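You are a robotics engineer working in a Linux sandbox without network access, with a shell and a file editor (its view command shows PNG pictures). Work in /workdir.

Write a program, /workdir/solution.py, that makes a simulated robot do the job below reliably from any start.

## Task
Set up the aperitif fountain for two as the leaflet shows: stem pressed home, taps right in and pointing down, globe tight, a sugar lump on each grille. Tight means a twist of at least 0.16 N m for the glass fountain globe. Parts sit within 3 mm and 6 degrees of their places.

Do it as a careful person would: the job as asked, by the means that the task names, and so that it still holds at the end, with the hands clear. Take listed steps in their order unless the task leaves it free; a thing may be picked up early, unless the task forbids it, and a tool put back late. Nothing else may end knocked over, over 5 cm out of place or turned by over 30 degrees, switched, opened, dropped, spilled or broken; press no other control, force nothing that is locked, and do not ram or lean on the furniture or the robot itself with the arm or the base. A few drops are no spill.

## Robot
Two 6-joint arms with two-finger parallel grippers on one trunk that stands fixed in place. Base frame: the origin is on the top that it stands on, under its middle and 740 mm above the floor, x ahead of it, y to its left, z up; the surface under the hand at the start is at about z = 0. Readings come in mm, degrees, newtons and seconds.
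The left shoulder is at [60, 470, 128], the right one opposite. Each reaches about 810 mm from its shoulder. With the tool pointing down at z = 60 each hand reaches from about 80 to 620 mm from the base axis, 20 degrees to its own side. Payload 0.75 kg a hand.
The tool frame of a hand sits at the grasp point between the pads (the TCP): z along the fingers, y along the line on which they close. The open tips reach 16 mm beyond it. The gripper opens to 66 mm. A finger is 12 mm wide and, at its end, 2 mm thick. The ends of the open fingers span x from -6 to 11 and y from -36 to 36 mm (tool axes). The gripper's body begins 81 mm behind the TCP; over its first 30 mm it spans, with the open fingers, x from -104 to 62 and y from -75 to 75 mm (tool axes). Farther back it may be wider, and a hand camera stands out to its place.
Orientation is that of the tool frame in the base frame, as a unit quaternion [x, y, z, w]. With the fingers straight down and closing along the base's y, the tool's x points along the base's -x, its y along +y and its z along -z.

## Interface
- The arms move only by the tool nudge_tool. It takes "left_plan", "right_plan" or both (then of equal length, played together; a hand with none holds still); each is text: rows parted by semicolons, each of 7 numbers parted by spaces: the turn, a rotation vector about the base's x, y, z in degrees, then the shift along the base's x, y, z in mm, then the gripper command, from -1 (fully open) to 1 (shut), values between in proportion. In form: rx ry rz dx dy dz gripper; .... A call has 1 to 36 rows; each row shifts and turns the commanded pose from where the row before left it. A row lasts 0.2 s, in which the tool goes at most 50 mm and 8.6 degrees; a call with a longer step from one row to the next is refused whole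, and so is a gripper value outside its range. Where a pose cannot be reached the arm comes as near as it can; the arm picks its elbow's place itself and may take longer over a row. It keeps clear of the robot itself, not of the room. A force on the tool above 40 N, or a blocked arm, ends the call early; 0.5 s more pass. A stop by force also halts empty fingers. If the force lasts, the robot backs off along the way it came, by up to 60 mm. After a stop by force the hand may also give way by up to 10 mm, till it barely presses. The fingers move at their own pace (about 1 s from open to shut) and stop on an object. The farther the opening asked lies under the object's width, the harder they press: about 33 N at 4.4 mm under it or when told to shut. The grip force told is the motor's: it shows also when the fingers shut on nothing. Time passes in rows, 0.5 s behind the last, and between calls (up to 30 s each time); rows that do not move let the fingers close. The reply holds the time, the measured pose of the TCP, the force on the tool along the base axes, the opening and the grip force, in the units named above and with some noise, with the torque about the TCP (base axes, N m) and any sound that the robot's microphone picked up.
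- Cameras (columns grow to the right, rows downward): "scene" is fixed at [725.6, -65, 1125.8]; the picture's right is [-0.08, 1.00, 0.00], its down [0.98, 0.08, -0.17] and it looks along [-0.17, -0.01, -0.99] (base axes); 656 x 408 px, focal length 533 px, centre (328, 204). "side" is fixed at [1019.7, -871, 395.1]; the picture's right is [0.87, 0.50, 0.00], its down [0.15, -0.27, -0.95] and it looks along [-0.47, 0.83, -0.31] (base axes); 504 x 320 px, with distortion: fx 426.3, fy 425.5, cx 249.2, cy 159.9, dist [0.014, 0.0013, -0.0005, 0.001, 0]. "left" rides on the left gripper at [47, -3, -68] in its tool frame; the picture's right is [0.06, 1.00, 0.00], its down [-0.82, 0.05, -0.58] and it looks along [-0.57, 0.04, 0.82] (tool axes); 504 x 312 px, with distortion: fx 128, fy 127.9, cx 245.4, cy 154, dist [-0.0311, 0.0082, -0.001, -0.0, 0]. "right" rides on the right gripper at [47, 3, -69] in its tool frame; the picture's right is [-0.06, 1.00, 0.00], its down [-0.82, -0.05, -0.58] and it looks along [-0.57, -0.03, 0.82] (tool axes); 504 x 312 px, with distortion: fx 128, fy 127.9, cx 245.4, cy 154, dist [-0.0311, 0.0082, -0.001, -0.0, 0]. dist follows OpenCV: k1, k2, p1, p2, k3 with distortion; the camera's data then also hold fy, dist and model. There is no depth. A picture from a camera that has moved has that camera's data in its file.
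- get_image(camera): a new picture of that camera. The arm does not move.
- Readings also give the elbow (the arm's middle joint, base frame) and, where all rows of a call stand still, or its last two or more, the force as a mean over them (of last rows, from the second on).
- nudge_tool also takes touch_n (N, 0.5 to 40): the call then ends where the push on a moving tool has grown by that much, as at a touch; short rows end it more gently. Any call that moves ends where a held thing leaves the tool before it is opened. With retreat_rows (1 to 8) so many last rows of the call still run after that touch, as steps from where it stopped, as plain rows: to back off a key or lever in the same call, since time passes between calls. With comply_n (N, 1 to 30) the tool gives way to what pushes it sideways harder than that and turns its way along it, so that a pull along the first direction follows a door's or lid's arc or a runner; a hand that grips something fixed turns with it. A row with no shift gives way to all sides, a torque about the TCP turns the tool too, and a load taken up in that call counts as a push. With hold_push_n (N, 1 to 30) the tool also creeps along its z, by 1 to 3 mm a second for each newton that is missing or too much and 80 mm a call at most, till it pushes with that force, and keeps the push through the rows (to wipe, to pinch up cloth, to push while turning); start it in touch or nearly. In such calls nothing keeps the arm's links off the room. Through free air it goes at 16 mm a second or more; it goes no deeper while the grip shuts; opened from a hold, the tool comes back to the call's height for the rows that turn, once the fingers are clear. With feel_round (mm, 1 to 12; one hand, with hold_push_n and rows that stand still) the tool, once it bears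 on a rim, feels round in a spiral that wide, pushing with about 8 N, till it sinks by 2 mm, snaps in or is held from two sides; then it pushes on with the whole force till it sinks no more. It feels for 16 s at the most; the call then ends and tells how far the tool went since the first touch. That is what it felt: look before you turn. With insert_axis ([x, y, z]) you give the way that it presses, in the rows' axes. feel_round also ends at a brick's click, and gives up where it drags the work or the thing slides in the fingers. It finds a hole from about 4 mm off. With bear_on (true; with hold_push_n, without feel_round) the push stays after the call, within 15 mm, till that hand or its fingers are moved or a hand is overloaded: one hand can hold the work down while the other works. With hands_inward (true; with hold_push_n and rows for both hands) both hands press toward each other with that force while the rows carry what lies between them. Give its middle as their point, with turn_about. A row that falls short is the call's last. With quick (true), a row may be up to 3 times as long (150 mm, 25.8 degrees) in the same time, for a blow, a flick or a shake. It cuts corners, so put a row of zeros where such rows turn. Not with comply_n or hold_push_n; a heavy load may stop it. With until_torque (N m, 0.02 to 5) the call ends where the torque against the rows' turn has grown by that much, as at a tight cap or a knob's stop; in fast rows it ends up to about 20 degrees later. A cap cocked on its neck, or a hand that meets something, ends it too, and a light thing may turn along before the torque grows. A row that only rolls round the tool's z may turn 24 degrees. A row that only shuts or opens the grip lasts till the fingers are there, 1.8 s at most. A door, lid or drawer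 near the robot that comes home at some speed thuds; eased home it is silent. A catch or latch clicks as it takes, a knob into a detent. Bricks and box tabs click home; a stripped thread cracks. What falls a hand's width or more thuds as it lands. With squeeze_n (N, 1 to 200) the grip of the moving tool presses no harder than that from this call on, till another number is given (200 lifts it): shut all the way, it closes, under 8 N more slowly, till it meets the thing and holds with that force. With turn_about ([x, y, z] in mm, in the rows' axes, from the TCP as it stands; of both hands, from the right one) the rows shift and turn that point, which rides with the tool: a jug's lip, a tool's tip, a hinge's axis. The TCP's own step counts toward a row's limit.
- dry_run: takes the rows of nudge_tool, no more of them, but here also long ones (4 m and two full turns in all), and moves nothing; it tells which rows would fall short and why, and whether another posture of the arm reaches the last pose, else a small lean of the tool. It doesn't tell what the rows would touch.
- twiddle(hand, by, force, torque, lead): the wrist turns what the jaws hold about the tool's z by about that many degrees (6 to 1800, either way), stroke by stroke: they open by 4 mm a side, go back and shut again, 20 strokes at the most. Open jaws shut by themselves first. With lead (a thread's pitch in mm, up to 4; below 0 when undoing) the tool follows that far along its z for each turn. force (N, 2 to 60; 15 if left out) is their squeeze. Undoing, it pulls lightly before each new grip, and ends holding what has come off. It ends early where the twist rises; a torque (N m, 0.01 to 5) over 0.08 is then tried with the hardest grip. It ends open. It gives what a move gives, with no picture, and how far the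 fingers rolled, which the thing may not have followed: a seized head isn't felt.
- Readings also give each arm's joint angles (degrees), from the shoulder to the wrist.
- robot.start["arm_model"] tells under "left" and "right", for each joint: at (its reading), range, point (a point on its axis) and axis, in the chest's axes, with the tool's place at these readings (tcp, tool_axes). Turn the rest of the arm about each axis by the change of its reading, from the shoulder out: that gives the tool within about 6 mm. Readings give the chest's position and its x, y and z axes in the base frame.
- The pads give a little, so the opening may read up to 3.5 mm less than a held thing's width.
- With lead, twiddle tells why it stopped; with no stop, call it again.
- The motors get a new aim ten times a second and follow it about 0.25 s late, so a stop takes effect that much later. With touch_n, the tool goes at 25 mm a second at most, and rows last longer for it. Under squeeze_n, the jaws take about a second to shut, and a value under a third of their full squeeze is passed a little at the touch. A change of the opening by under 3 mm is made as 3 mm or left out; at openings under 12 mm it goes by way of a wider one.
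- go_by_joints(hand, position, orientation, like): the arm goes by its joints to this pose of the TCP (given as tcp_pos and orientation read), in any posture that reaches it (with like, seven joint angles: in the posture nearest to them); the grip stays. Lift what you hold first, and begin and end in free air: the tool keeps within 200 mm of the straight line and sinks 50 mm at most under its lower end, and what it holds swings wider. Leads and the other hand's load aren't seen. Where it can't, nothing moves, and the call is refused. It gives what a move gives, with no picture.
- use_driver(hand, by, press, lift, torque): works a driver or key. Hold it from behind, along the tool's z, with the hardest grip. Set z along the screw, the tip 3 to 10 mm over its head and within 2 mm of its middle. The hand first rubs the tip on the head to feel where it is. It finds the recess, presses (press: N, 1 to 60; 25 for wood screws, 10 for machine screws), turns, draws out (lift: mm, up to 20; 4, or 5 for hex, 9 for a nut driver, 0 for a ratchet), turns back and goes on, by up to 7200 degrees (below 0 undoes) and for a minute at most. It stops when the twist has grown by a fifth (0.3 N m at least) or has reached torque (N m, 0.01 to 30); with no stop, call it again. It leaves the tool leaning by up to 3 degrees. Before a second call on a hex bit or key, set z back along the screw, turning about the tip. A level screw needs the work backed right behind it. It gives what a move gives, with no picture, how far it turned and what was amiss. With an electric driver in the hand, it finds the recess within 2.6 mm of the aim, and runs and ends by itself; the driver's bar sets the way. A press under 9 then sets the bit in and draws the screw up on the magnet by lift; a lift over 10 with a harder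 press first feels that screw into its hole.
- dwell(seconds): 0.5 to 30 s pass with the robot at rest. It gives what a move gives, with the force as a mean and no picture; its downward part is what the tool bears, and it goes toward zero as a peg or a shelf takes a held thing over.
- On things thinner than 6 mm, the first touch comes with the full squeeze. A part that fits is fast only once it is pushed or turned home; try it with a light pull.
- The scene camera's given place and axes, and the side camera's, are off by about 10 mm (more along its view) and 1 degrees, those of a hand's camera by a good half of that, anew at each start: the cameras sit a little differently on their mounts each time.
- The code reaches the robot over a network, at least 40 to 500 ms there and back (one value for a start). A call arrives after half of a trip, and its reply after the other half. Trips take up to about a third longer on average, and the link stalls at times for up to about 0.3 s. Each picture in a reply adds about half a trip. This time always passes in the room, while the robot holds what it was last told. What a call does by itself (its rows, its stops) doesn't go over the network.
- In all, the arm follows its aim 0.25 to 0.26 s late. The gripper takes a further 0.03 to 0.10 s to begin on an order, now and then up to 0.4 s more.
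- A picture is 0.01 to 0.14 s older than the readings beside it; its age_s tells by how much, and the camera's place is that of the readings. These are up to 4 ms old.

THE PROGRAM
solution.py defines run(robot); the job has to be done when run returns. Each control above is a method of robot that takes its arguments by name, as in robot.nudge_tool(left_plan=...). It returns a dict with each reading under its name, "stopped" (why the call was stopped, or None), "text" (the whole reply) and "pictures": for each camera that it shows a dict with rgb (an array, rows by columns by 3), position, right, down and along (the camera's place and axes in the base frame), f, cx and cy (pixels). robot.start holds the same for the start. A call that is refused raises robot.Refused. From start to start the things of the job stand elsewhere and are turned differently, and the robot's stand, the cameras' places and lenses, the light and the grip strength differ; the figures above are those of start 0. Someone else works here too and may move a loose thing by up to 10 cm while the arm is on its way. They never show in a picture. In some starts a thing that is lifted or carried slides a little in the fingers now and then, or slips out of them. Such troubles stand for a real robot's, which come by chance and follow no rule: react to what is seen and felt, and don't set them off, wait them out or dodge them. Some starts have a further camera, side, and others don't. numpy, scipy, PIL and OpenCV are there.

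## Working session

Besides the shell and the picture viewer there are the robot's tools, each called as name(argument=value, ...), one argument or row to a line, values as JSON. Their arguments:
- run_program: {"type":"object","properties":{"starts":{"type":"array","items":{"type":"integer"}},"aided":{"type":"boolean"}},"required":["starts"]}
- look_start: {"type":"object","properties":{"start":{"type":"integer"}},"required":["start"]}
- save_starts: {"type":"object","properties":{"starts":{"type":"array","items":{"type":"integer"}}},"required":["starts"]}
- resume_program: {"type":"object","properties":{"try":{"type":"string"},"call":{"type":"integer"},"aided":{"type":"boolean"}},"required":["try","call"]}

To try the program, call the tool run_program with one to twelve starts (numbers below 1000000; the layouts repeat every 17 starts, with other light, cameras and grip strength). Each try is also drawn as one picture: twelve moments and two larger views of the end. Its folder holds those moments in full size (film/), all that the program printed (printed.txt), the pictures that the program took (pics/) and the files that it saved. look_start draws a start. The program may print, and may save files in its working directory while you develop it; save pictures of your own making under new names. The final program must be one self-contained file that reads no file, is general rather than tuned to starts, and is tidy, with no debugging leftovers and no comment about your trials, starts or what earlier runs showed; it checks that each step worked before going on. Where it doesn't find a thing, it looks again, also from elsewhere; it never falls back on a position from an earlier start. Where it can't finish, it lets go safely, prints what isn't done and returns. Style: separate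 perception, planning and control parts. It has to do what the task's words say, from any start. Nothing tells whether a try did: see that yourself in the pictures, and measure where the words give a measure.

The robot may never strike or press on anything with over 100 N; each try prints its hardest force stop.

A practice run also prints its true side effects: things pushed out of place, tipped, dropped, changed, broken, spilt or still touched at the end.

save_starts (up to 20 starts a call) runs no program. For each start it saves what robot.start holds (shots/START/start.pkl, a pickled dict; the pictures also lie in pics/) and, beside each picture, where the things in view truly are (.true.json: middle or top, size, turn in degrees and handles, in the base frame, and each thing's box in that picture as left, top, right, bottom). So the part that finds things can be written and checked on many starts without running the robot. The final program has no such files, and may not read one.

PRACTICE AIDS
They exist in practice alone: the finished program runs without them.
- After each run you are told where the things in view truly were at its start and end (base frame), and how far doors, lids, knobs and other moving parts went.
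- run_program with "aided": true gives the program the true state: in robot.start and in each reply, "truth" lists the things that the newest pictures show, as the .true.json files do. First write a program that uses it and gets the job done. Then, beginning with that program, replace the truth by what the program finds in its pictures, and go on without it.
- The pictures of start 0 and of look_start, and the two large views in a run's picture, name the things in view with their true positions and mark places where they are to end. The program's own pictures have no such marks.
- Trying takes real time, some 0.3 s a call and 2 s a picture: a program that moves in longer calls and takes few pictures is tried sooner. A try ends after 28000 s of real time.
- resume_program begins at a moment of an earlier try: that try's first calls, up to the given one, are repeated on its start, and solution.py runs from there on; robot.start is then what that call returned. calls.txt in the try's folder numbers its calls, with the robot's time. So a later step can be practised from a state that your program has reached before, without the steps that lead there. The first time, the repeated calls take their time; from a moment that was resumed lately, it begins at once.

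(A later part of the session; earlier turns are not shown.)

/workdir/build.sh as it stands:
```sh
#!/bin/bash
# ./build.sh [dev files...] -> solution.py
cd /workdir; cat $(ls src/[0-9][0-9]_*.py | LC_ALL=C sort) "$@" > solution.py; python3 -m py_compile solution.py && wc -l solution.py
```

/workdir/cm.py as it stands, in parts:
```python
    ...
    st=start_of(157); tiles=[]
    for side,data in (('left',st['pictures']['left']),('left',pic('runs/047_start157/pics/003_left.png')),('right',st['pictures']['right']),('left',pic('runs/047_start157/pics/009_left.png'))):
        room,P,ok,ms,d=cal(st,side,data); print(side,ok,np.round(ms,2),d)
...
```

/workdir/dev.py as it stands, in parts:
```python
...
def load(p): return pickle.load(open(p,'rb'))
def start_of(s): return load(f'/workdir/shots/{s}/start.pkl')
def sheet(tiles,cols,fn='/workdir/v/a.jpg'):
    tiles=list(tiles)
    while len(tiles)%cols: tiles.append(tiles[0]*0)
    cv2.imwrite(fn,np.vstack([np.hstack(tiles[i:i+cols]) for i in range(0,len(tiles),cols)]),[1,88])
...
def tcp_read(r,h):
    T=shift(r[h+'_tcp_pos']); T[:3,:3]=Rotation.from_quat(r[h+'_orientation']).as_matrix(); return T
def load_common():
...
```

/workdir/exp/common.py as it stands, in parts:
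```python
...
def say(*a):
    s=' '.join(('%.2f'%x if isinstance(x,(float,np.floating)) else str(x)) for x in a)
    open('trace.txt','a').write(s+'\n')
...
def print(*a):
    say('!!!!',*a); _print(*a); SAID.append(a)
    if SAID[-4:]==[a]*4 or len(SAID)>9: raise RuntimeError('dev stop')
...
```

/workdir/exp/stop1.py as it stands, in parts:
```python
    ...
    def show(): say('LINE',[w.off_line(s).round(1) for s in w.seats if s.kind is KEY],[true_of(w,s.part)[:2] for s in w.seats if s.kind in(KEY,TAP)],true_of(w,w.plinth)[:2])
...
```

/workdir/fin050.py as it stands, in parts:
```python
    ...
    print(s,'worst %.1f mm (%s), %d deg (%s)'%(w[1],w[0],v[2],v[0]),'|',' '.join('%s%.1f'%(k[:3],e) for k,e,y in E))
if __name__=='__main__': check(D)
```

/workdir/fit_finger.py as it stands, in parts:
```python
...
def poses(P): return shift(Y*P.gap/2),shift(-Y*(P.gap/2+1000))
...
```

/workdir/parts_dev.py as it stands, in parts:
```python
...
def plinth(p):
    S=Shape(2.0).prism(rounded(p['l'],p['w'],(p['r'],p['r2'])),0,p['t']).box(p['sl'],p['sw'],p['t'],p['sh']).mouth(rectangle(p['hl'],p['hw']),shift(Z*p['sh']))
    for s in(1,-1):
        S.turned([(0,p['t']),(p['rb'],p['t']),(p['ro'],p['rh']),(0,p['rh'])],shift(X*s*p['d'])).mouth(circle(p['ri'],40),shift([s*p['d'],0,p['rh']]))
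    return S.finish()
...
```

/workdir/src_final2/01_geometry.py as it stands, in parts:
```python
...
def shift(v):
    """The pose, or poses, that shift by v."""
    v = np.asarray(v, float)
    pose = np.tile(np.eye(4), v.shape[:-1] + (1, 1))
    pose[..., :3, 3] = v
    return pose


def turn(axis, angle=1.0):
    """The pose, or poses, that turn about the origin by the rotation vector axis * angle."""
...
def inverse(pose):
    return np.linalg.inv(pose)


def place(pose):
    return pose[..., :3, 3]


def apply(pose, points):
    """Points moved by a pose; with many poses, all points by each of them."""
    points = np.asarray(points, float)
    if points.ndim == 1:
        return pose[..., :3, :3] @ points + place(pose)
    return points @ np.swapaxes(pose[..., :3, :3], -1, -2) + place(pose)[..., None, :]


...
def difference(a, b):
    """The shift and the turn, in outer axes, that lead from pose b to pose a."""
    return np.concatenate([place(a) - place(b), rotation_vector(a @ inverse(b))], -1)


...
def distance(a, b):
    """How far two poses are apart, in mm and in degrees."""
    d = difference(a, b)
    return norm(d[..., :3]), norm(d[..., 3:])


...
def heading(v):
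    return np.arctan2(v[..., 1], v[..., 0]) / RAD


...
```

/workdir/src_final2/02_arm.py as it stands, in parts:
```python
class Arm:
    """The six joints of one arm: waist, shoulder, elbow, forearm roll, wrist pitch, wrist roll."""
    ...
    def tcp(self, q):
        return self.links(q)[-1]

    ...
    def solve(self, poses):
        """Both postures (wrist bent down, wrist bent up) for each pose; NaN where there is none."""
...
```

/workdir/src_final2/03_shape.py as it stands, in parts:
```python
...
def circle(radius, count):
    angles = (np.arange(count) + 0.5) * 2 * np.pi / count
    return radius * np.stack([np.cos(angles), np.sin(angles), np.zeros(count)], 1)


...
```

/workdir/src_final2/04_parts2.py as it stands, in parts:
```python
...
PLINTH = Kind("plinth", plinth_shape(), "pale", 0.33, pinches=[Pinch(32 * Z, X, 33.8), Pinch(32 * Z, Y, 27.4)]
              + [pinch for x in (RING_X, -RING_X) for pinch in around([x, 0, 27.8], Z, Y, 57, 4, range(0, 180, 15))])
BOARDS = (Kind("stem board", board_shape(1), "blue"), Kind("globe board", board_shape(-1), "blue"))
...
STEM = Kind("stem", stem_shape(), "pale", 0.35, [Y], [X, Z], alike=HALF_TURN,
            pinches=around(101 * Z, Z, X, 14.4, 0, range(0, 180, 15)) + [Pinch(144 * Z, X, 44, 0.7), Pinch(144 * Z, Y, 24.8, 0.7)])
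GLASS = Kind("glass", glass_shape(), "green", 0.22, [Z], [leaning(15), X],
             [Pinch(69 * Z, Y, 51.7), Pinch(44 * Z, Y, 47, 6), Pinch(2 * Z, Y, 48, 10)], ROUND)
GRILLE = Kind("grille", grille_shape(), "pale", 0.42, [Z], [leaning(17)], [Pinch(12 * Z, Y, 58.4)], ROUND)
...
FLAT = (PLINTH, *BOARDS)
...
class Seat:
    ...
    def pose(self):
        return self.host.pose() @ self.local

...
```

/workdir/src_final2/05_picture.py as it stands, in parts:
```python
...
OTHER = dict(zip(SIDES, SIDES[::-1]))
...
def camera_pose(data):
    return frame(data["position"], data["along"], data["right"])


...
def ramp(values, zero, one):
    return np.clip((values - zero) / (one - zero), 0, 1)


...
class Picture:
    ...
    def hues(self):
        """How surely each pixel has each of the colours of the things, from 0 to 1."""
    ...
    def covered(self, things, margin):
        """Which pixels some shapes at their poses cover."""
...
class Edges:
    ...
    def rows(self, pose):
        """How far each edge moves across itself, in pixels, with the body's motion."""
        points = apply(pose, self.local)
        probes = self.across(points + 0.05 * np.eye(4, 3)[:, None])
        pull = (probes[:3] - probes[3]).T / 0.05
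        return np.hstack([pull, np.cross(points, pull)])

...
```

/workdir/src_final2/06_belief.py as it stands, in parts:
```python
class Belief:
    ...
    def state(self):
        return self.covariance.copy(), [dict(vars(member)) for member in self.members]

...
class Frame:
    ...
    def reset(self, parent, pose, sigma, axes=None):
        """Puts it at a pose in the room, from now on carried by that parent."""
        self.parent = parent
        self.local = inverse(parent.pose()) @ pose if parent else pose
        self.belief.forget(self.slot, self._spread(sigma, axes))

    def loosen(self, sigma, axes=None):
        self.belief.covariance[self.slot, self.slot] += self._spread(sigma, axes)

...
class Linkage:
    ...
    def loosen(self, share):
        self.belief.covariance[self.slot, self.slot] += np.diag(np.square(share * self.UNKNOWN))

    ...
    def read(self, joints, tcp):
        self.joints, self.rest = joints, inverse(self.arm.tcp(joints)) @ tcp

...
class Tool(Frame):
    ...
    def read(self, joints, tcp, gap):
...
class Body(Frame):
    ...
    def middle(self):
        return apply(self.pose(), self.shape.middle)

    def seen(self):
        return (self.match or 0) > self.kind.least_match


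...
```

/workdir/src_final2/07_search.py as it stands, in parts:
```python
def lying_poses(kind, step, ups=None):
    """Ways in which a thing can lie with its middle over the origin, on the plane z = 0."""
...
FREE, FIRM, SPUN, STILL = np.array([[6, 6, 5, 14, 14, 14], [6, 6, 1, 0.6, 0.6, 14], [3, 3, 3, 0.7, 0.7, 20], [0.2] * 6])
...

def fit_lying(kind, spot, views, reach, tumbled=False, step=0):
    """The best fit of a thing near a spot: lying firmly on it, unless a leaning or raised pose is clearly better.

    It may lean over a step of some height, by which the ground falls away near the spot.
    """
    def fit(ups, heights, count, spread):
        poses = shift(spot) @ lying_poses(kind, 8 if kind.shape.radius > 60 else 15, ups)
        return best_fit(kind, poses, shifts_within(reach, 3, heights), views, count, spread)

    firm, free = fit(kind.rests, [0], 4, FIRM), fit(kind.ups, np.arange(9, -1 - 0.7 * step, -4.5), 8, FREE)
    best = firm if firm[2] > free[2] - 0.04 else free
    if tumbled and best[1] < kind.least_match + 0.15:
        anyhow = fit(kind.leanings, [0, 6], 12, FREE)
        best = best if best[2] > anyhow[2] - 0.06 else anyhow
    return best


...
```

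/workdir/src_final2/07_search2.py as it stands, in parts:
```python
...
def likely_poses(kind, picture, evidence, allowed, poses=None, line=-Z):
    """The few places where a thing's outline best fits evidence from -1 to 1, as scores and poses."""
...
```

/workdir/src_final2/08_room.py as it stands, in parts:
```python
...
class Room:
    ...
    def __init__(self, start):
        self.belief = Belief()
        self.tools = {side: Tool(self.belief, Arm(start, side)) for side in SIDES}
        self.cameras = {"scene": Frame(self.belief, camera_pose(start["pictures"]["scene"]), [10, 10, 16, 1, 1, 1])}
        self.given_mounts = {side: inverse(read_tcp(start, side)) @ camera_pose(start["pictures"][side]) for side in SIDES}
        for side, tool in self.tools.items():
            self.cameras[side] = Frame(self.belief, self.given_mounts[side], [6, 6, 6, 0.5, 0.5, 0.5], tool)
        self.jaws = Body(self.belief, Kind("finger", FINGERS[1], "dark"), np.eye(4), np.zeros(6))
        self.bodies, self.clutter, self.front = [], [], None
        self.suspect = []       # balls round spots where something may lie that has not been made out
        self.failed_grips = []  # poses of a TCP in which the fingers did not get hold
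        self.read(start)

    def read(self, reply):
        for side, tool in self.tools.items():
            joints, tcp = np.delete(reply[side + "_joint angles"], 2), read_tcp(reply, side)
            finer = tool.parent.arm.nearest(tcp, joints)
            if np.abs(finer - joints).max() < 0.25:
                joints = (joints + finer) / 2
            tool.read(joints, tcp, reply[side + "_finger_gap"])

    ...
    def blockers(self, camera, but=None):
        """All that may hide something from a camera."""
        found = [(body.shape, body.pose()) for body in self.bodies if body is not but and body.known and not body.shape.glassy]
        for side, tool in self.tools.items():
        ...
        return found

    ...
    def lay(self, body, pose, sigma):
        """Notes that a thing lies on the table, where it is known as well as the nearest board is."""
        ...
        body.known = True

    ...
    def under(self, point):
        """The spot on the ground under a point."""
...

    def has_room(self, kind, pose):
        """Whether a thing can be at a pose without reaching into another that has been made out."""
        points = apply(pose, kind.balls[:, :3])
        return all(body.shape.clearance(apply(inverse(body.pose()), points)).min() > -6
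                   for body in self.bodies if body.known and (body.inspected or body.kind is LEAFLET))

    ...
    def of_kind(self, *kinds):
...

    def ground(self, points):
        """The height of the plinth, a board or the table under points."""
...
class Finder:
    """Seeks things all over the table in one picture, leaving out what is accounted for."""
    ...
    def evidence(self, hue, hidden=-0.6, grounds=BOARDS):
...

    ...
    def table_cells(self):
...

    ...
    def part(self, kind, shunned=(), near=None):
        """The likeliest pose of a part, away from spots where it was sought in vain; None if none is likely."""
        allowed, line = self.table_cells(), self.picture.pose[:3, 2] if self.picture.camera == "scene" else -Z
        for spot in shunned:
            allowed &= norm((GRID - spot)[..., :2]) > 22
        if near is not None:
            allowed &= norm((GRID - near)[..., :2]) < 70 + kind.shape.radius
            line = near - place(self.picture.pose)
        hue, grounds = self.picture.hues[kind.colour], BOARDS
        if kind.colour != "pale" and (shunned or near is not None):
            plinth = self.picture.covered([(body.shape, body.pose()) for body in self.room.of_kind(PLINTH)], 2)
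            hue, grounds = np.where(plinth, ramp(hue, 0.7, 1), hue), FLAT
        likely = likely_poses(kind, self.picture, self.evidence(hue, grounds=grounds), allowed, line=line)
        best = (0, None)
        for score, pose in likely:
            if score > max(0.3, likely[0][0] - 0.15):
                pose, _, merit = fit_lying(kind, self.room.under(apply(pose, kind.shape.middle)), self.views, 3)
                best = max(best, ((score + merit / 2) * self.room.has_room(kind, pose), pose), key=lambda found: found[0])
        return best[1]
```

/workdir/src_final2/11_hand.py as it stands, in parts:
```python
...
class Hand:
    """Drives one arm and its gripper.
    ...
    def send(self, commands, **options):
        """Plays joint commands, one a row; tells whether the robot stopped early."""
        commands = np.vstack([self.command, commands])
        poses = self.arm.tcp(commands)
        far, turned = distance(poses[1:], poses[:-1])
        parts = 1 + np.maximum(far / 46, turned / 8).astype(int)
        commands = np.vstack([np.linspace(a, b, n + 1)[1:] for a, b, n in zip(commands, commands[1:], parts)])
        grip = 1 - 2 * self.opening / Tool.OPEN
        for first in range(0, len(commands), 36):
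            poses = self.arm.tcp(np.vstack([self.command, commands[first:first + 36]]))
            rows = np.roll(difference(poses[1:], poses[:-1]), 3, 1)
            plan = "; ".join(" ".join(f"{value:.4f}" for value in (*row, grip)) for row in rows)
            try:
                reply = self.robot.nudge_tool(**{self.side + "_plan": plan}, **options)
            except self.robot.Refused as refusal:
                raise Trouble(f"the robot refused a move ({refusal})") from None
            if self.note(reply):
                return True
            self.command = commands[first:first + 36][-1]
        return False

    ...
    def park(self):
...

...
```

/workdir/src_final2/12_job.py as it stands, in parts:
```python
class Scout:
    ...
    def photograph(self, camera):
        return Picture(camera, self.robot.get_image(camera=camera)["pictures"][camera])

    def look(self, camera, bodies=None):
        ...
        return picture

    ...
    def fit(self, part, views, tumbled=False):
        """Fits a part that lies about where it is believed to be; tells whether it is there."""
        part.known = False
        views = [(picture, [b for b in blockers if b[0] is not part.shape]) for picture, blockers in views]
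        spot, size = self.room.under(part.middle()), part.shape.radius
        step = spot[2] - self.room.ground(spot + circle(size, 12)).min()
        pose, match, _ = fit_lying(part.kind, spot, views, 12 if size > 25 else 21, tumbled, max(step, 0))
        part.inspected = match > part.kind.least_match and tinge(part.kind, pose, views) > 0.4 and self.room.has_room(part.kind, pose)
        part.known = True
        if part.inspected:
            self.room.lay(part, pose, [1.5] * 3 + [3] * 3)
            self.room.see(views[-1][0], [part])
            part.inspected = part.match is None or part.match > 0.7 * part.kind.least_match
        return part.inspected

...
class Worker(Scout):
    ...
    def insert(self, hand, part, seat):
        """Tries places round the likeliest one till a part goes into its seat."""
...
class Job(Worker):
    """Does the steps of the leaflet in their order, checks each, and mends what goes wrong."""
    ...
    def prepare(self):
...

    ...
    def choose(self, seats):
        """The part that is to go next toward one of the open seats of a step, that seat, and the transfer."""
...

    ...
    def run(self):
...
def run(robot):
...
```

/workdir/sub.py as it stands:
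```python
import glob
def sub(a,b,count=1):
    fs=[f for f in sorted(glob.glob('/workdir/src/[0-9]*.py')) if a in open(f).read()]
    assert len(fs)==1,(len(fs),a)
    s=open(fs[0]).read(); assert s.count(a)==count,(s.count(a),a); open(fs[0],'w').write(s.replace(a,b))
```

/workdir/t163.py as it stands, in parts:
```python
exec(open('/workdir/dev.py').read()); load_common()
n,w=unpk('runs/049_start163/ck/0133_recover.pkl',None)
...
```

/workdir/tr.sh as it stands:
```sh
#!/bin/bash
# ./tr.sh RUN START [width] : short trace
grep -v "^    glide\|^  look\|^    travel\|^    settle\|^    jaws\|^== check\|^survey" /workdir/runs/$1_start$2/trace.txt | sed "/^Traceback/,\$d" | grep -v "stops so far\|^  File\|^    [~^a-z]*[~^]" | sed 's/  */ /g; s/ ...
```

```bash
cd /workdir && export OMP_NUM_THREADS=1 && python3 - <<'EOF'
import sys; sys.path.insert(0,'.')
from sub import sub
sub('''        """Shuts a hand on a part."""
        hand = self.hands[transfer.side]

        def behind(back):
            return part.pose() @ transfer.alike @ transfer.grip @ shift(-back * Z)

        def make_sure():
            part.loosen([0.7] * 3 + [0.5] * 3, shift(part.middle()))
            self.look(hand.side)
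            fountain = [self.plinth] + [seat.part for seat in self.seats if seat.part]
            return part.seen() or part in fountain[1:] and any(body.seen() for body in fountain)

        self.park(OTHER[hand.side])
''','''        """Shuts a hand on a part. The more often that has been found anew at one spot, the less clearly it has to show."""
        hand = self.hands[transfer.side]

        def behind(back):
            return part.pose() @ transfer.alike @ transfer.grip @ shift(-back * Z)

        def make_sure():
            part.loosen([0.7] * 3 + [0.5] * 3, shift(part.middle()))
            self.look(hand.side)
            fountain = [self.plinth] + [seat.part for seat in self.seats if seat.part]
            shown = (part.match or 0) >= part.kind.least_match * (1 - tries / 3)
            return shown or part in fountain[1:] and any(body.seen() for body in fountain)

        tries = sum(distance(failed, behind(0))[0] < 15 for failed in self.room.failed_grips)
        self.park(OTHER[hand.side])
''')
EOF
cat > t317.py <<'EOF'
exec(open('/workdir/dev.py').read())
RUN='runs/051_start317/pics/'
st=start_of(317)
def pic(name):
    d=json.load(open(RUN+name+'.json')); d['rgb']=cv2.imread(RUN+name+'.png')[...,::-1].copy(); return d
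def reading(side,joints,gap=66):
    arm=Arm(st,side); T=arm.tcp(joints)
    return {side+'_joint angles':np.insert(joints,2,0),side+'_tcp_pos':place(T),side+'_orientation':Rotation.from_matrix(T[:3,:3]).as_quat(),side+'_finger_gap':gap}
class Fake:
    start=st; Refused=KeyError; queue=['003_left','004_right','005_scene','006_left','007_right']; state=dict(st,stopped=None,text='')
    def go_by_joints(s,hand,**k): s.state.update(reading(hand,Hand.PARKED)); return s.state
    def get_image(s,camera):
        n=s.queue.pop(0); assert n.endswith(camera); return {'pictures':{camera:pic(n)}}
def setup():
    f=Fake(); f.queue=list(Fake.queue); w=Job(f); w.prepare()
    w.plinth.reset(None,shift(place(w.plinth.pose())+[-20,15,0])@turn(Z,heading(w.plinth.pose()[:2,0])+29),[6,6,.1,.05,.05,3])
    f.queue=['087_scene']; P=w.look('scene'); return f,w,P
if __name__=='__main__':
    f,w,P=setup(); room=w.room
    print(P.matches[w.plinth],w.plinth.middle())
    stem=w.parts[2]; stem.known=False
    for p in w.parts: print(p.kind.name,p.known,p.middle().round())
    F=Finder(room,P)
    for s,p in likely_poses(STEM,P,F.evidence(P.hues['pale']),F.table_cells(),line=P.pose[:3,2]): print(round(s,2),apply(p,STEM.shape.middle).round())
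    r=F.part(STEM,[np.array([480,20,0.])]); print(None if r is None else apply(r,STEM.shape.middle))
    T=[]
    for n in ['089_left','092_left','099_right','101_right','112_right','114_right']:
        im=cv2.imread(RUN+n+'.png'); cv2.putText(im,n,(5,20),0,.6,(0,255,255),2); T.append(im)
    sheet(T,3)
EOF
python3 t317.py; sed -n 45,100p runs/051_start317/calls.txt | tr '\n' ';' | sed 's/nudge_tool/n/g;s/get_image/IMG/g'; sed -n 1,50p src/04_parts2.py | grep -n -A22 "class Kind"; grep -n -B1 -A14 "def stem_shape" src/04_parts.py
```

```text
0.8014307966897141 [478.04  13.43  19.01]
grille True [ 643. -297.   16.]
grille True [586. 372.  16.]
stem False [386. 222.  28.]
globe True [ 283. -283.   43.]
tap True [ 551. -304.   18.]
tap True [500. 261.  20.]
glass True [ 534. -171.   52.]
glass True [697. 225.  31.]
sugar lump True [ 595. -378.   14.]
sugar lump True [524. 454.  14.]
key True [ 546. -431.   27.]
key True [361. 189.  20.]
0.74 [582. -87.  82.]
0.43 [711. 330.  22.]
0.39 [399. 663.  22.]
0.37 [534. 666.  22.]
[578.55 -87.35  91.75]
45 104.4 s n;46 112.2 s n;47 112.9 s n;48 113.7 s go_by_joints;49 113.8 s IMG;50 118.4 s n;51 118.5 s IMG;52 122.7 s n;53 122.8 s IMG;54 143.4 s n;55 143.5 s IMG;56 145.4 s n;57 145.5 s IMG;58 147.2 s n;59 149.4 s n;60 150.3 s n;61 151.9 s n;62 152.0 s IMG;63 158.9 s n;64 159.9 s n;65 161.1 s n;66 162.1 s n;67 169.9 s n;68 171.6 s n;69 172.5 s go_by_joints;70 172.5 s IMG;71 177.7 s n;72 177.7 s IMG;73 183.4 s n;74 183.5 s IMG;75 203.5 s n;76 211.5 s n;77 213.9 s n;78 214.7 s go_by_joints;79 214.8 s IMG;80 220.1 s n;81 220.1 s IMG;82 237.0 s n;83 237.0 s IMG;84 254.7 s n;85 254.7 s IMG;86 258.9 s n;87 259.0 s IMG;88 277.7 s n;89 277.7 s IMG;90 282.2 s n;91 282.2 s IMG;92 300.3 s n;93 305.1 s n;94 305.1 s IMG;95 312.5 s n;96 317.4 s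 n;97 317.5 s IMG;98 325.4 s n;99 325.5 s IMG;100 340.8 s n;
```

View /workdir/v/a.jpg

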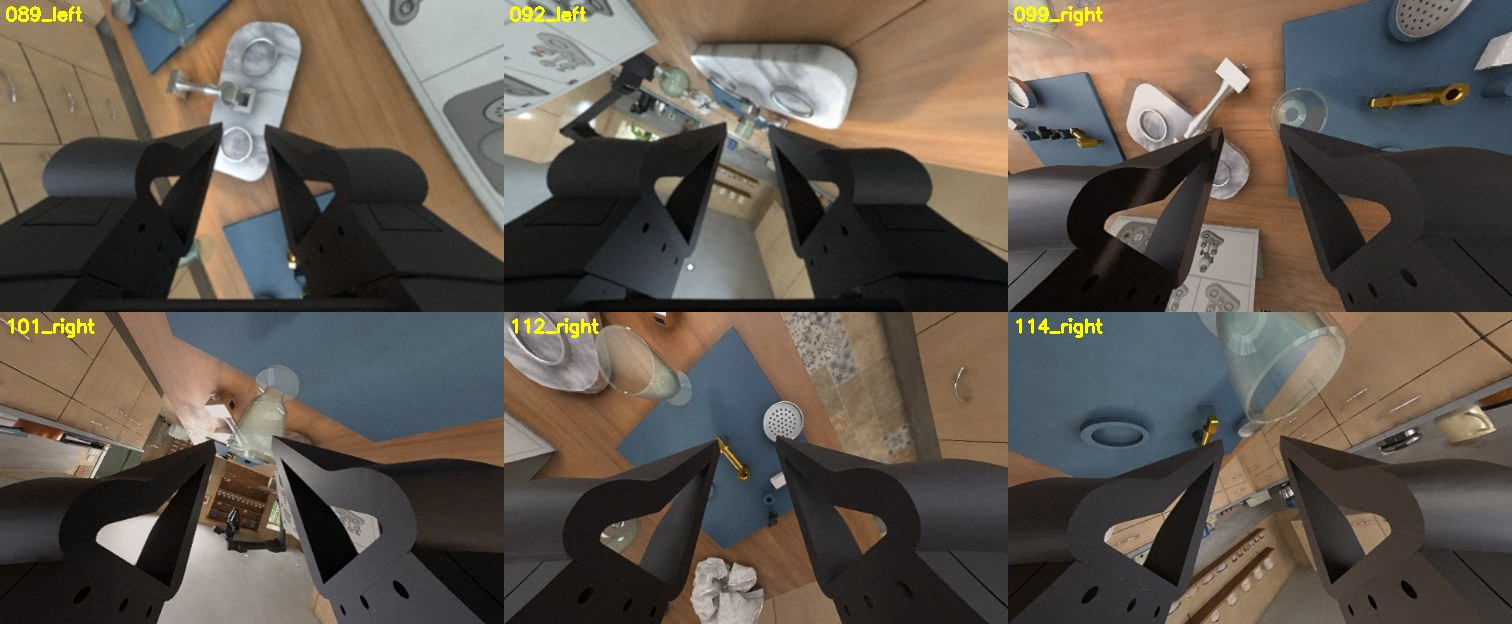

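```bash
cd /workdir && export OMP_NUM_THREADS=1 && python3 - <<'EOF'
import sys; sys.path.insert(0,'.')
from sub import sub
sub('''        hue, grounds = self.picture.hues[kind.colour], BOARDS
        if kind.colour != "pale" and (shunned or near is not None):
            plinth = self.picture.covered([(body.shape, body.pose()) for body in self.room.of_kind(PLINTH)], 2)
            hue, grounds = np.where(plinth, ramp(hue, 0.7, 1), hue), FLAT
        likely = likely_poses(kind, self.picture, self.evidence(hue, grounds=grounds), allowed, line=line)
        best = (0, None)
        for score, pose in likely:
            if score > max(0.3, likely[0][0] - 0.15):
                pose, _, merit = fit_lying(kind, self.room.under(apply(pose, kind.shape.middle)), self.views, 3)
                best = max(best, ((score + merit / 2) * self.room.has_room(kind, pose), pose), key=lambda found: found[0])
        return best[1]
''','''        hue, fallen = self.picture.hues[kind.colour], bool(shunned) or near is not None
        if fallen:      # it may lie on the plinth, where a pale colour tells nothing
            plinth = self.picture.covered([(body.shape, body.pose()) for body in self.room.of_kind(PLINTH)], 2)
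            hue = np.where(plinth, 0.5 if kind.colour == "pale" else ramp(hue, 0.7, 1), hue)
        evidence, best = self.evidence(hue, grounds=FLAT if fallen else BOARDS), (0, None)
        for ups in [kind.ups, kind.rests] if fallen and kind is STEM else [kind.ups]:
            likely = likely_poses(kind, self.picture, evidence, allowed, lying_poses(kind, min(20, 700 / kind.shape.radius), ups), line)
            for score, pose in likely:
                if score > max(0.3, likely[0][0] - 0.15):
                    spot = self.room.under(apply(pose, kind.shape.middle))
                    pose, _, merit = fit_lying(kind, spot, self.views, 3, steps=self.room.steps(spot, kind) if fallen else (0, 0))
                    best = max(best, ((score + merit / 2) * self.room.has_room(kind, pose), pose), key=lambda found: found[0])
        return best[1]
''')
sub('''    def has_room(self, kind, pose):''','''    def steps(self, spot, kind):
        """How far the ground falls and rises under a thing that lies on a spot."""
        heights = self.ground(spot + circle(kind.shape.radius, 12)) - spot[2]
        return max(-heights.min(), 0), max(heights.max(), 0)

    def has_room(self, kind, pose):''')
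sub('''def fit_lying(kind, spot, views, reach, tumbled=False, step=0):''','''def fit_lying(kind, spot, views, reach, tumbled=False, steps=(0, 0)):''')
sub('''    It may lean over a step of some height, by which the ground falls away near the spot.''','''    It may lean over the steps by which the ground falls and rises near the spot.''')
sub('''    firm, free = fit(kind.rests, [0], 4, FIRM), fit(kind.ups, np.arange(9, -1 - 0.7 * step, -4.5), 8, FREE)
''','''    fall, rise = steps
    firm, free = fit(kind.rests, [0], 4, FIRM), fit(kind.ups, np.arange(18 if rise > 10 else 9, -1 - 0.7 * fall, -4.5), 8, FREE)
''')
sub('''        spot, size = self.room.under(part.middle()), part.shape.radius
        step = spot[2] - self.room.ground(spot + circle(size, 12)).min()
        pose, match, _ = fit_lying(part.kind, spot, views, 12 if size > 25 else 21, tumbled, max(step, 0))
''','''        spot, reach = self.room.under(part.middle()), 12 if part.shape.radius > 25 else 21
        pose, match, _ = fit_lying(part.kind, spot, views, reach, tumbled, self.room.steps(spot, part.kind))
''')
EOF
cat > t317b.py <<'EOF'
src=open('t317.py').read(); exec(src[:src.index("if __name__")])
f,w,P=setup(); room=w.room; stem=w.parts[2]; stem.known=False
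def show(t,r): print(t,None if r is None else (apply(r,STEM.shape.middle).round(),r[:3,2].round(2)),flush=True)
F=Finder(room,P); sh=[np.array([480,20,0.])]
for s,p in likely_poses(STEM,P,F.evidence(np.where(P.covered([(w.plinth.shape,w.plinth.pose())],2),.5,P.hues['pale']),grounds=FLAT),F.table_cells(),lying_poses(STEM,8,STEM.rests),line=P.pose[:3,2]): print(round(s,2),apply(p,STEM.shape.middle).round())
r=F.part(STEM,sh); show('scene',r)
r2=F.part(STEM,sh+[np.array([579,-87,0.])]); show('scene2',r2)
views=[]
for n in ('089_left','099_right'):
    side=n.split('_')[1]; d=pic(n); T=camera_pose(d)@inverse(room.given_mounts[side]); q=w.hands[side].arm.solve(T)[0]
    f.state.update(reading(side,q,32 if side=='left' else 66)); room.read(f.state); f.queue=[n]; Q=w.look(side); print(n,[(b.kind.name,round(m,2)) for b,m in Q.matches.items() if m])
    views.append((Q,room.blockers(side)))
    if side=='left': show('closeup',Finder(room,Q).part(STEM,[],np.array([480,20,20.])))
    f.state.update(reading(side,Hand.PARKED)); room.read(f.state)
room.lay(stem,r2,w.GUESSED); print(w.fit(stem,views,True),stem.match); show('fit',stem.pose()); print(w.plinth.middle())
stem.inspected=True
part,seat,t=w.choose([w.seats[0]]); print(t.side,t.cost,t.detour)
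EOF
python3 t317b.py
```

```text
0.58 [546. -48.  16.]
0.38 [714. 339.  16.]
0.36 [ 567. -138.   16.]
0.36 [402. 669.  16.]
scene (array([545., -48.,  16.]), array([ 0.73, -0.68,  0.  ]))
scene2 (array([545., -48.,  16.]), array([ 0.73, -0.68,  0.  ]))
089_left [('stem board', np.float64(0.76)), ('plinth', np.float64(0.66)), ('globe board', np.float64(0.56)), ('tap', np.float64(0.5)), ('glass', np.float64(0.4)), ('glass', np.float64(0.37))]
closeup (array([538., -45.,  18.]), array([ 0.76, -0.64,  0.02]))
099_right [('globe board', np.float64(0.47)), ('plinth', np.float64(0.44)), ('stem board', np.float64(0.56)), ('glass', np.float64(0.37)), ('globe', np.float64(0.17)), ('tap', np.float64(0.6)), ('grille', np.float64(0.61)), ('glass', np.float64(0.41))]
False 0.011157057268488995
fit (array([546., -46.,  17.]), array([ 0.71, -0.7 , -0.05]))
[477.53  13.9   19.06]
right 2.057919269990939 True
```

```bash
cd /workdir && for s in 324 322; do echo == $s; ls runs/051_start$s/pics | grep scene.png | tr '\n' ' '; ls runs/051_start$s/pics | grep png | wc -l; done; python3 - <<'EOF'
import cv2,numpy as np,glob,os
def around(run,before=3):
    fs=sorted(glob.glob(f'runs/{run}/pics/*.png'),key=lambda f:int(os.path.basename(f).split('_')[0])); rows=[]
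    for i,f in enumerate(fs):
        if 'scene' in f and int(os.path.basename(f).split('_')[0])>8:
            ims=[]
            for g in fs[i-before:i+1]:
                im=cv2.resize(cv2.imread(g),(378,234)); cv2.putText(im,run[-3:]+' '+os.path.basename(g)[:-4],(5,16),0,.55,(0,255,255),2); ims.append(im)
            rows.append(np.hstack(ims))
    return rows
r=around('051_start324'); cv2.imwrite('v/a.jpg',np.vstack(r[:6]))
r=around('051_start322'); cv2.imwrite('v/b.jpg',np.vstack(r[:6]))
EOF
```

```text
== 324
000_scene.png 005_scene.png 318_scene.png 391_scene.png 448_scene.png 533_scene.png 368
== 322
000_scene.png 005_scene.png 046_scene.png 402_scene.png 440_scene.png 510_scene.png 778_scene.png 297
```

View /workdir/v/a.jpg

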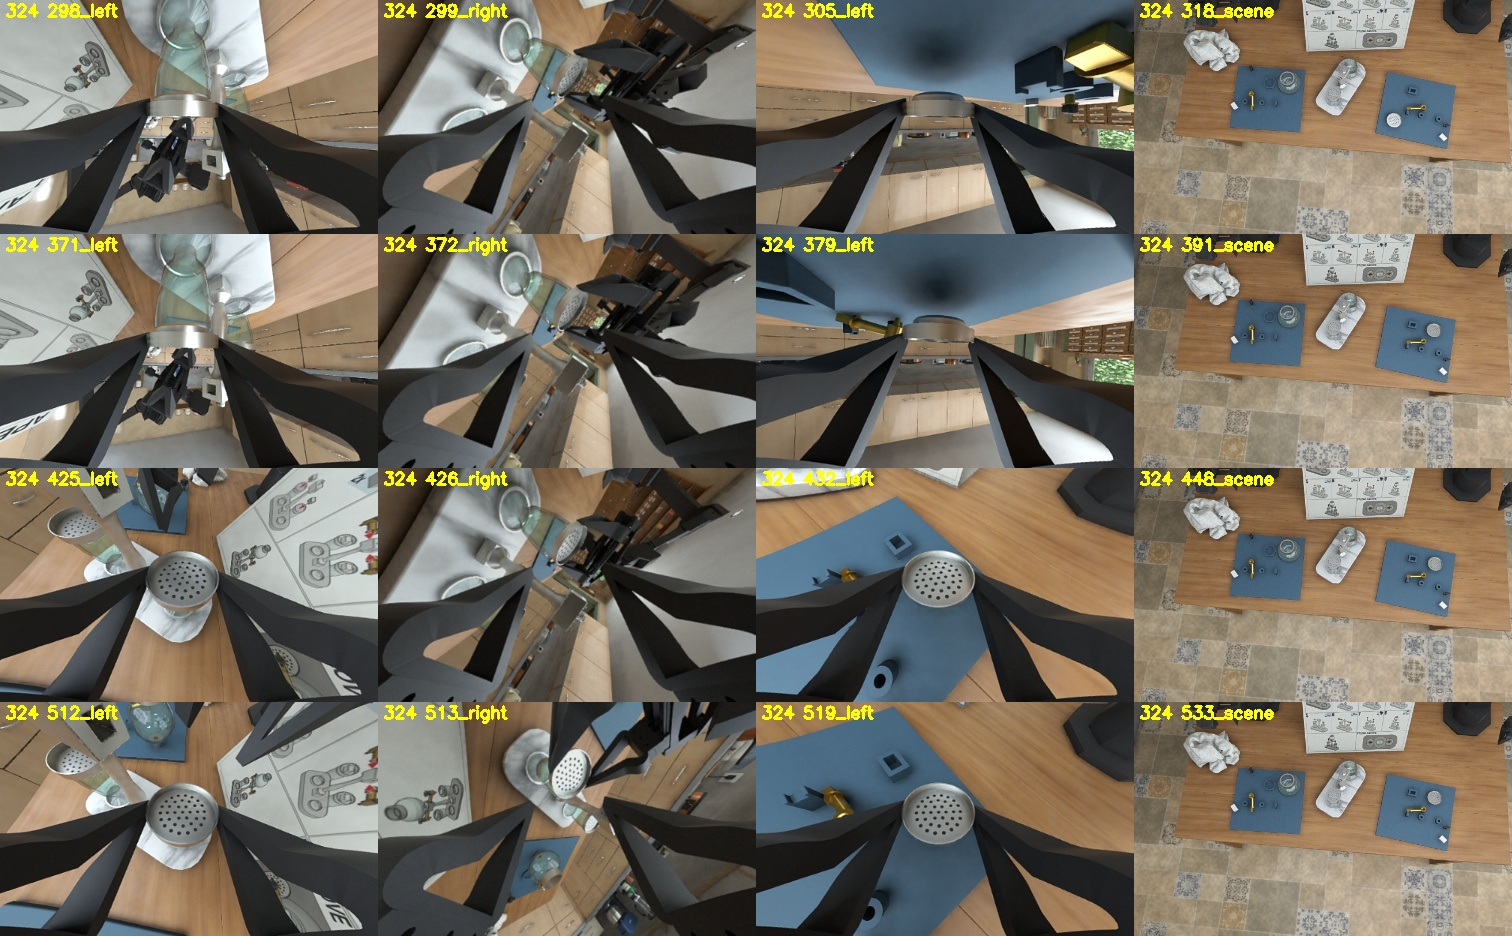

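View /workdir/v/b.jpg

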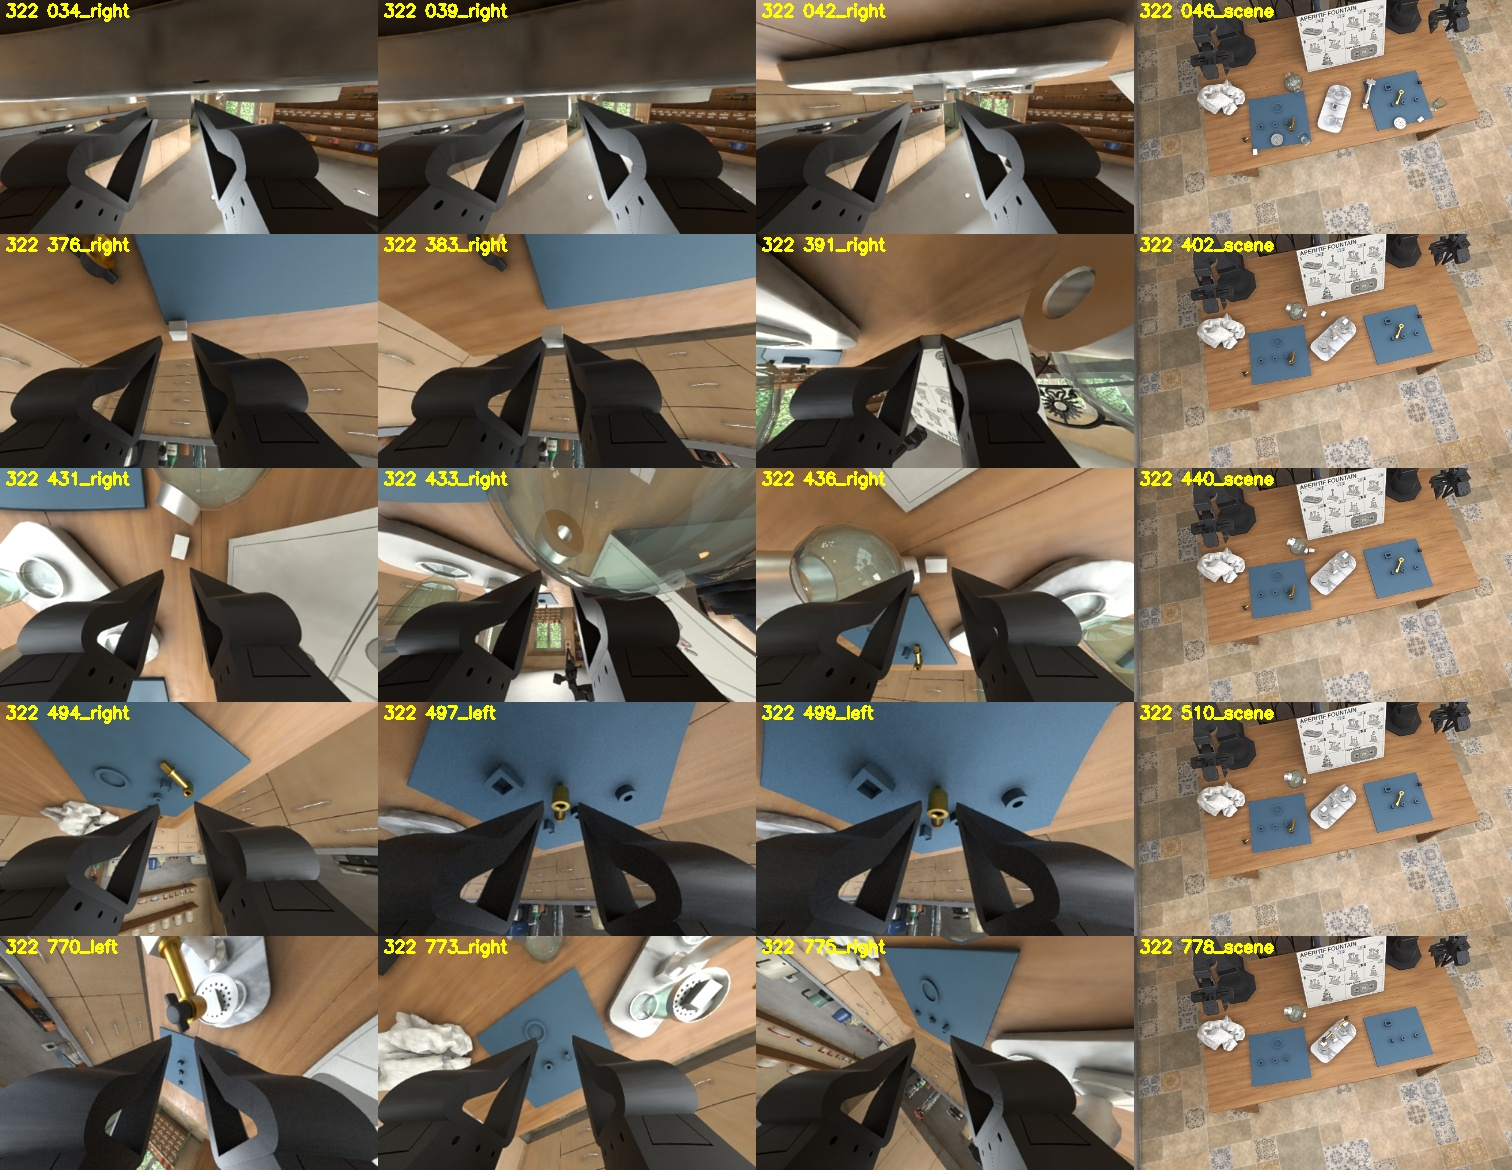

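```bash
cd /workdir && export OMP_NUM_THREADS=1 && cat > exp/k2.py <<'EOF'

_postures=Hand.postures
def postures(h,poses):
    try: return _postures(h,poses)
    except Trouble:
        like=h.linkage.joints+h.linkage.offsets
        path=h.arm.solve(inverse(h.linkage.stand)@poses@inverse(h.linkage.rest@h.tool.local))[0]
        say('REACH',[f.name for f in traceback.extract_stack()[-8:-1]],like.round(1),path[0].round(1),path[-1].round(1),difference(poses[-1],h.tool.pose()).round(1),h.arm.limits.T.round())
        raise
Hand.postures=postures
def main(w):
    adv=w.advance; t0=time.time()
    def advance():
        glass=[p for p in w.parts if p.kind is GLASS]
        if all(s.done for s in w.seats if s.kind is GRILLE) or time.time()-t0>780: return False
        return adv()
    w.advance=advance; w.run()
EOF
./build.sh exp/common.py exp/k2.py; sed -i 's/^    f.state.update(reading(side,Hand.PARKED)); room.read(f.state)/    if side=="left": f.state.update(reading(side,Hand.PARKED)); room.read(f.state)/' t317b.py; python3 t317b.py | tail -4
```

```text
3139 solution.py
True 0.5437235893575768
fit (array([546., -45.,  18.]), array([ 0.72, -0.68, -0.1 ]))
[477.53  13.9   19.06]
right 2.114758536228351 True
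```

run_program(
  starts=[317,324],
  aided=true,
)

```text
start 317: the program ran to its end; ended at 9 s after 7 calls; force stops 0; side effects: none; picture: runs/054_start317/film.png
truly, at the start (base frame, mm): marble fountain plinth middle [502.0, 6.0, 19.0], turned -158.0 degrees; aperitif glass middle [538.0, -162.0, 49.0], turned 147.0 degrees; sugar grille middle [641.0, -291.0, 16.0], turned 124.0 degrees; sugar lump middle [592.0, -372.0, 14.0], turned -178.0 degrees; brass fountain tap middle [551.0, -292.0, 28.0], turned -86.0 degrees; black tap key middle [543.0, -425.0, 23.0], turned -151.0 degrees; aperitif glass middle [704.0, 233.0, 23.0], turned 91.0 degrees; sugar grille middle [596.0, 380.0, 16.0], turned 147.0 degrees; sugar lump middle [534.0, 464.0, 14.0], turned -65.0 degrees; brass fountain tap middle [506.0, 268.0, 18.0], turned -114.0 degrees; black tap key middle [517.0, 351.0, 23.0], turned 160.0 degrees; fountain stem middle [392.0, 234.0, 20.0], turned 116.0 degrees; glass fountain globe middle [284.0, -273.0, 44.0], turned -59.0 degrees; aperitif fountain leaflet middle [180.0, 97.0, 133.0], turned 93.0 degrees; board with fountain globe middle [527.0, -302.0, 15.0], turned 94.0 degrees; board with fountain stem middle [485.0, 351.0, 15.0], turned 93.0 degrees
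truly, at the end (base frame, mm): marble fountain plinth middle [502.0, 6.0, 19.0], turned -158.0 degrees; aperitif glass middle [538.0, -162.0, 49.0], turned 147.0 degrees; sugar grille middle [641.0, -291.0, 16.0], turned 124.0 degrees; sugar lump middle [592.0, -372.0, 14.0], turned -178.0 degrees; brass fountain tap middle [551.0, -292.0, 28.0], turned -86.0 degrees; black tap key middle [543.0, -425.0, 23.0], turned -151.0 degrees; aperitif glass middle [704.0, 233.0, 23.0], turned 91.0 degrees; sugar grille middle [596.0, 380.0, 16.0], turned 147.0 degrees; sugar lump middle [534.0, 464.0, 14.0], turned -65.0 degrees; brass fountain tap middle [506.0, 268.0, 18.0], turned -114.0 degrees; black tap key middle [517.0, 351.0, 23.0], turned 160.0 degrees; fountain stem middle [392.0, 234.0, 20.0], turned 116.0 degrees; glass fountain globe middle [284.0, -273.0, 44.0], turned -59.0 degrees; striped t-shirt middle [326.0, -576.0, 31.0], its own corners (two of the hem, then the upper outer ends) [[292.0, -548.0, 2.0], [350.0, -559.0, 1.0], [412.0, -544.0, 1.0], [278.0, -613.0, 1.0]], the middle of its top edge [391.0, -595.0, 19.0], 20% lying open; board with fountain stem middle [485.0, 351.0, 15.0], turned 93.0 degrees; board with fountain globe middle [527.0, -302.0, 15.0], turned 94.0 degrees
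n,tag),'wb')).dump((w.robot.n,w,*more)); say('== checkpoint',w.robot.n,tag)
                                     ~~~~~~~~~~~~~~~~~~~~~~~~~~~~~~~~~~~~~~~~~~~~~~~~~~~~^^^^^^^^^^^^^^^^^^^^^
AttributeError: Can't get local object 'main.<locals>.advance'

start 324: the program ran to its end; ended at 10 s after 7 calls; force stops 0; side effects: none; picture: runs/054_start324/film.png
truly, at the start (base frame, mm): marble fountain plinth middle [471.0, -81.0, 19.0], turned -163.0 degrees; aperitif glass middle [643.0, -234.0, 49.0], turned 56.0 degrees; sugar grille middle [654.0, -476.0, 16.0], turned 126.0 degrees; sugar lump middle [573.0, -494.0, 14.0], turned 40.0 degrees; brass fountain tap middle [545.0, -421.0, 18.0], turned -175.0 degrees; black tap key middle [409.0, -442.0, 23.0], turned -176.0 degrees; aperitif glass middle [662.0, 139.0, 46.0], turned -93.0 degrees; sugar grille middle [595.0, 298.0, 16.0], turned 170.0 degrees; sugar lump middle [633.0, 357.0, 14.0], turned -133.0 degrees; brass fountain tap middle [524.0, 248.0, 18.0], turned 93.0 degrees; black tap key middle [587.0, 366.0, 23.0], turned -85.0 degrees; fountain stem middle [402.0, 153.0, 20.0], turned -179.0 degrees; glass fountain globe middle [468.0, -272.0, 60.0], turned 168.0 degrees; aperitif fountain leaflet middle [184.0, -23.0, 133.0], turned 96.0 degrees; board with fountain stem middle [524.0, 253.0, 15.0], turned 82.0 degrees; board with fountain globe middle [526.0, -360.0, 15.0], turned 91.0 degrees
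truly, at the end (base frame, mm): marble fountain plinth middle [471.0, -81.0, 19.0], turned -163.0 degrees; aperitif glass middle [643.0, -234.0, 49.0], turned 56.0 degrees; sugar grille middle [654.0, -476.0, 16.0], turned 126.0 degrees; sugar lump middle [573.0, -494.0, 14.0], turned 40.0 degrees; brass fountain tap middle [545.0, -421.0, 18.0], turned -175.0 degrees; black tap key middle [409.0, -442.0, 23.0], turned -176.0 degrees; aperitif glass middle [662.0, 139.0, 46.0], turned -93.0 degrees; sugar grille middle [595.0, 298.0, 16.0], turned 170.0 degrees; sugar lump middle [633.0, 357.0, 14.0], turned -133.0 degrees; brass fountain tap middle [524.0, 248.0, 18.0], turned 93.0 degrees; black tap key middle [587.0, 366.0, 23.0], turned -85.0 degrees; fountain stem middle [402.0, 153.0, 20.0], turned -179.0 degrees; glass fountain globe middle [468.0, -272.0, 60.0], turned 168.0 degrees; striped t-shirt middle [326.0, -626.0, 31.0], its own corners (two of the hem, then the upper outer ends) [[292.0, -598.0, 2.0], [350.0, -609.0, 1.0], [412.0, -594.0, 1.0], [278.0, -663.0, 1.0]], the middle of its top edge [391.0, -645.0, 19.0], 20% lying open; board with fountain globe middle [526.0, -360.0, 15.0], turned 91.0 degrees; board with fountain stem middle [524.0, 253.0, 15.0], turned 82.0 degrees
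n,tag),'wb')).dump((w.robot.n,w,*more)); say('== checkpoint',w.robot.n,tag)
                                     ~~~~~~~~~~~~~~~~~~~~~~~~~~~~~~~~~~~~~~~~~~~~~~~~~~~~^^^^^^^^^^^^^^^^^^^^^
AttributeError: Can't get local object 'main.<locals>.advance'
```

```bash
cd /workdir && cp solution_final2.py solution.py; R=$(ls runs | tail -1 | cut -c1-3); ./tr.sh $R 317 170 | tail -50; echo; grep -E "REACH|!!!!|out of reach|choose|CONFIRM" runs/${R}_start324/trace.txt | cut -c1-420
```

```text
(no output)
```

```bash
cd /workdir && python3 - <<'EOF'
s=open('exp/k2.py').read()
s=s[:s.index('def main')]+'''T0=time.time(); _advance=Job.advance
def advance(w):
    if all(s.done for s in w.seats if s.kind is GRILLE) or time.time()-T0>700: return False
    return _advance(w)
Job.advance=advance
'''
open('exp/k2.py','w').write(s)
EOF
./build.sh exp/common.py exp/k2.py
```

```text
3137 solution.py
```

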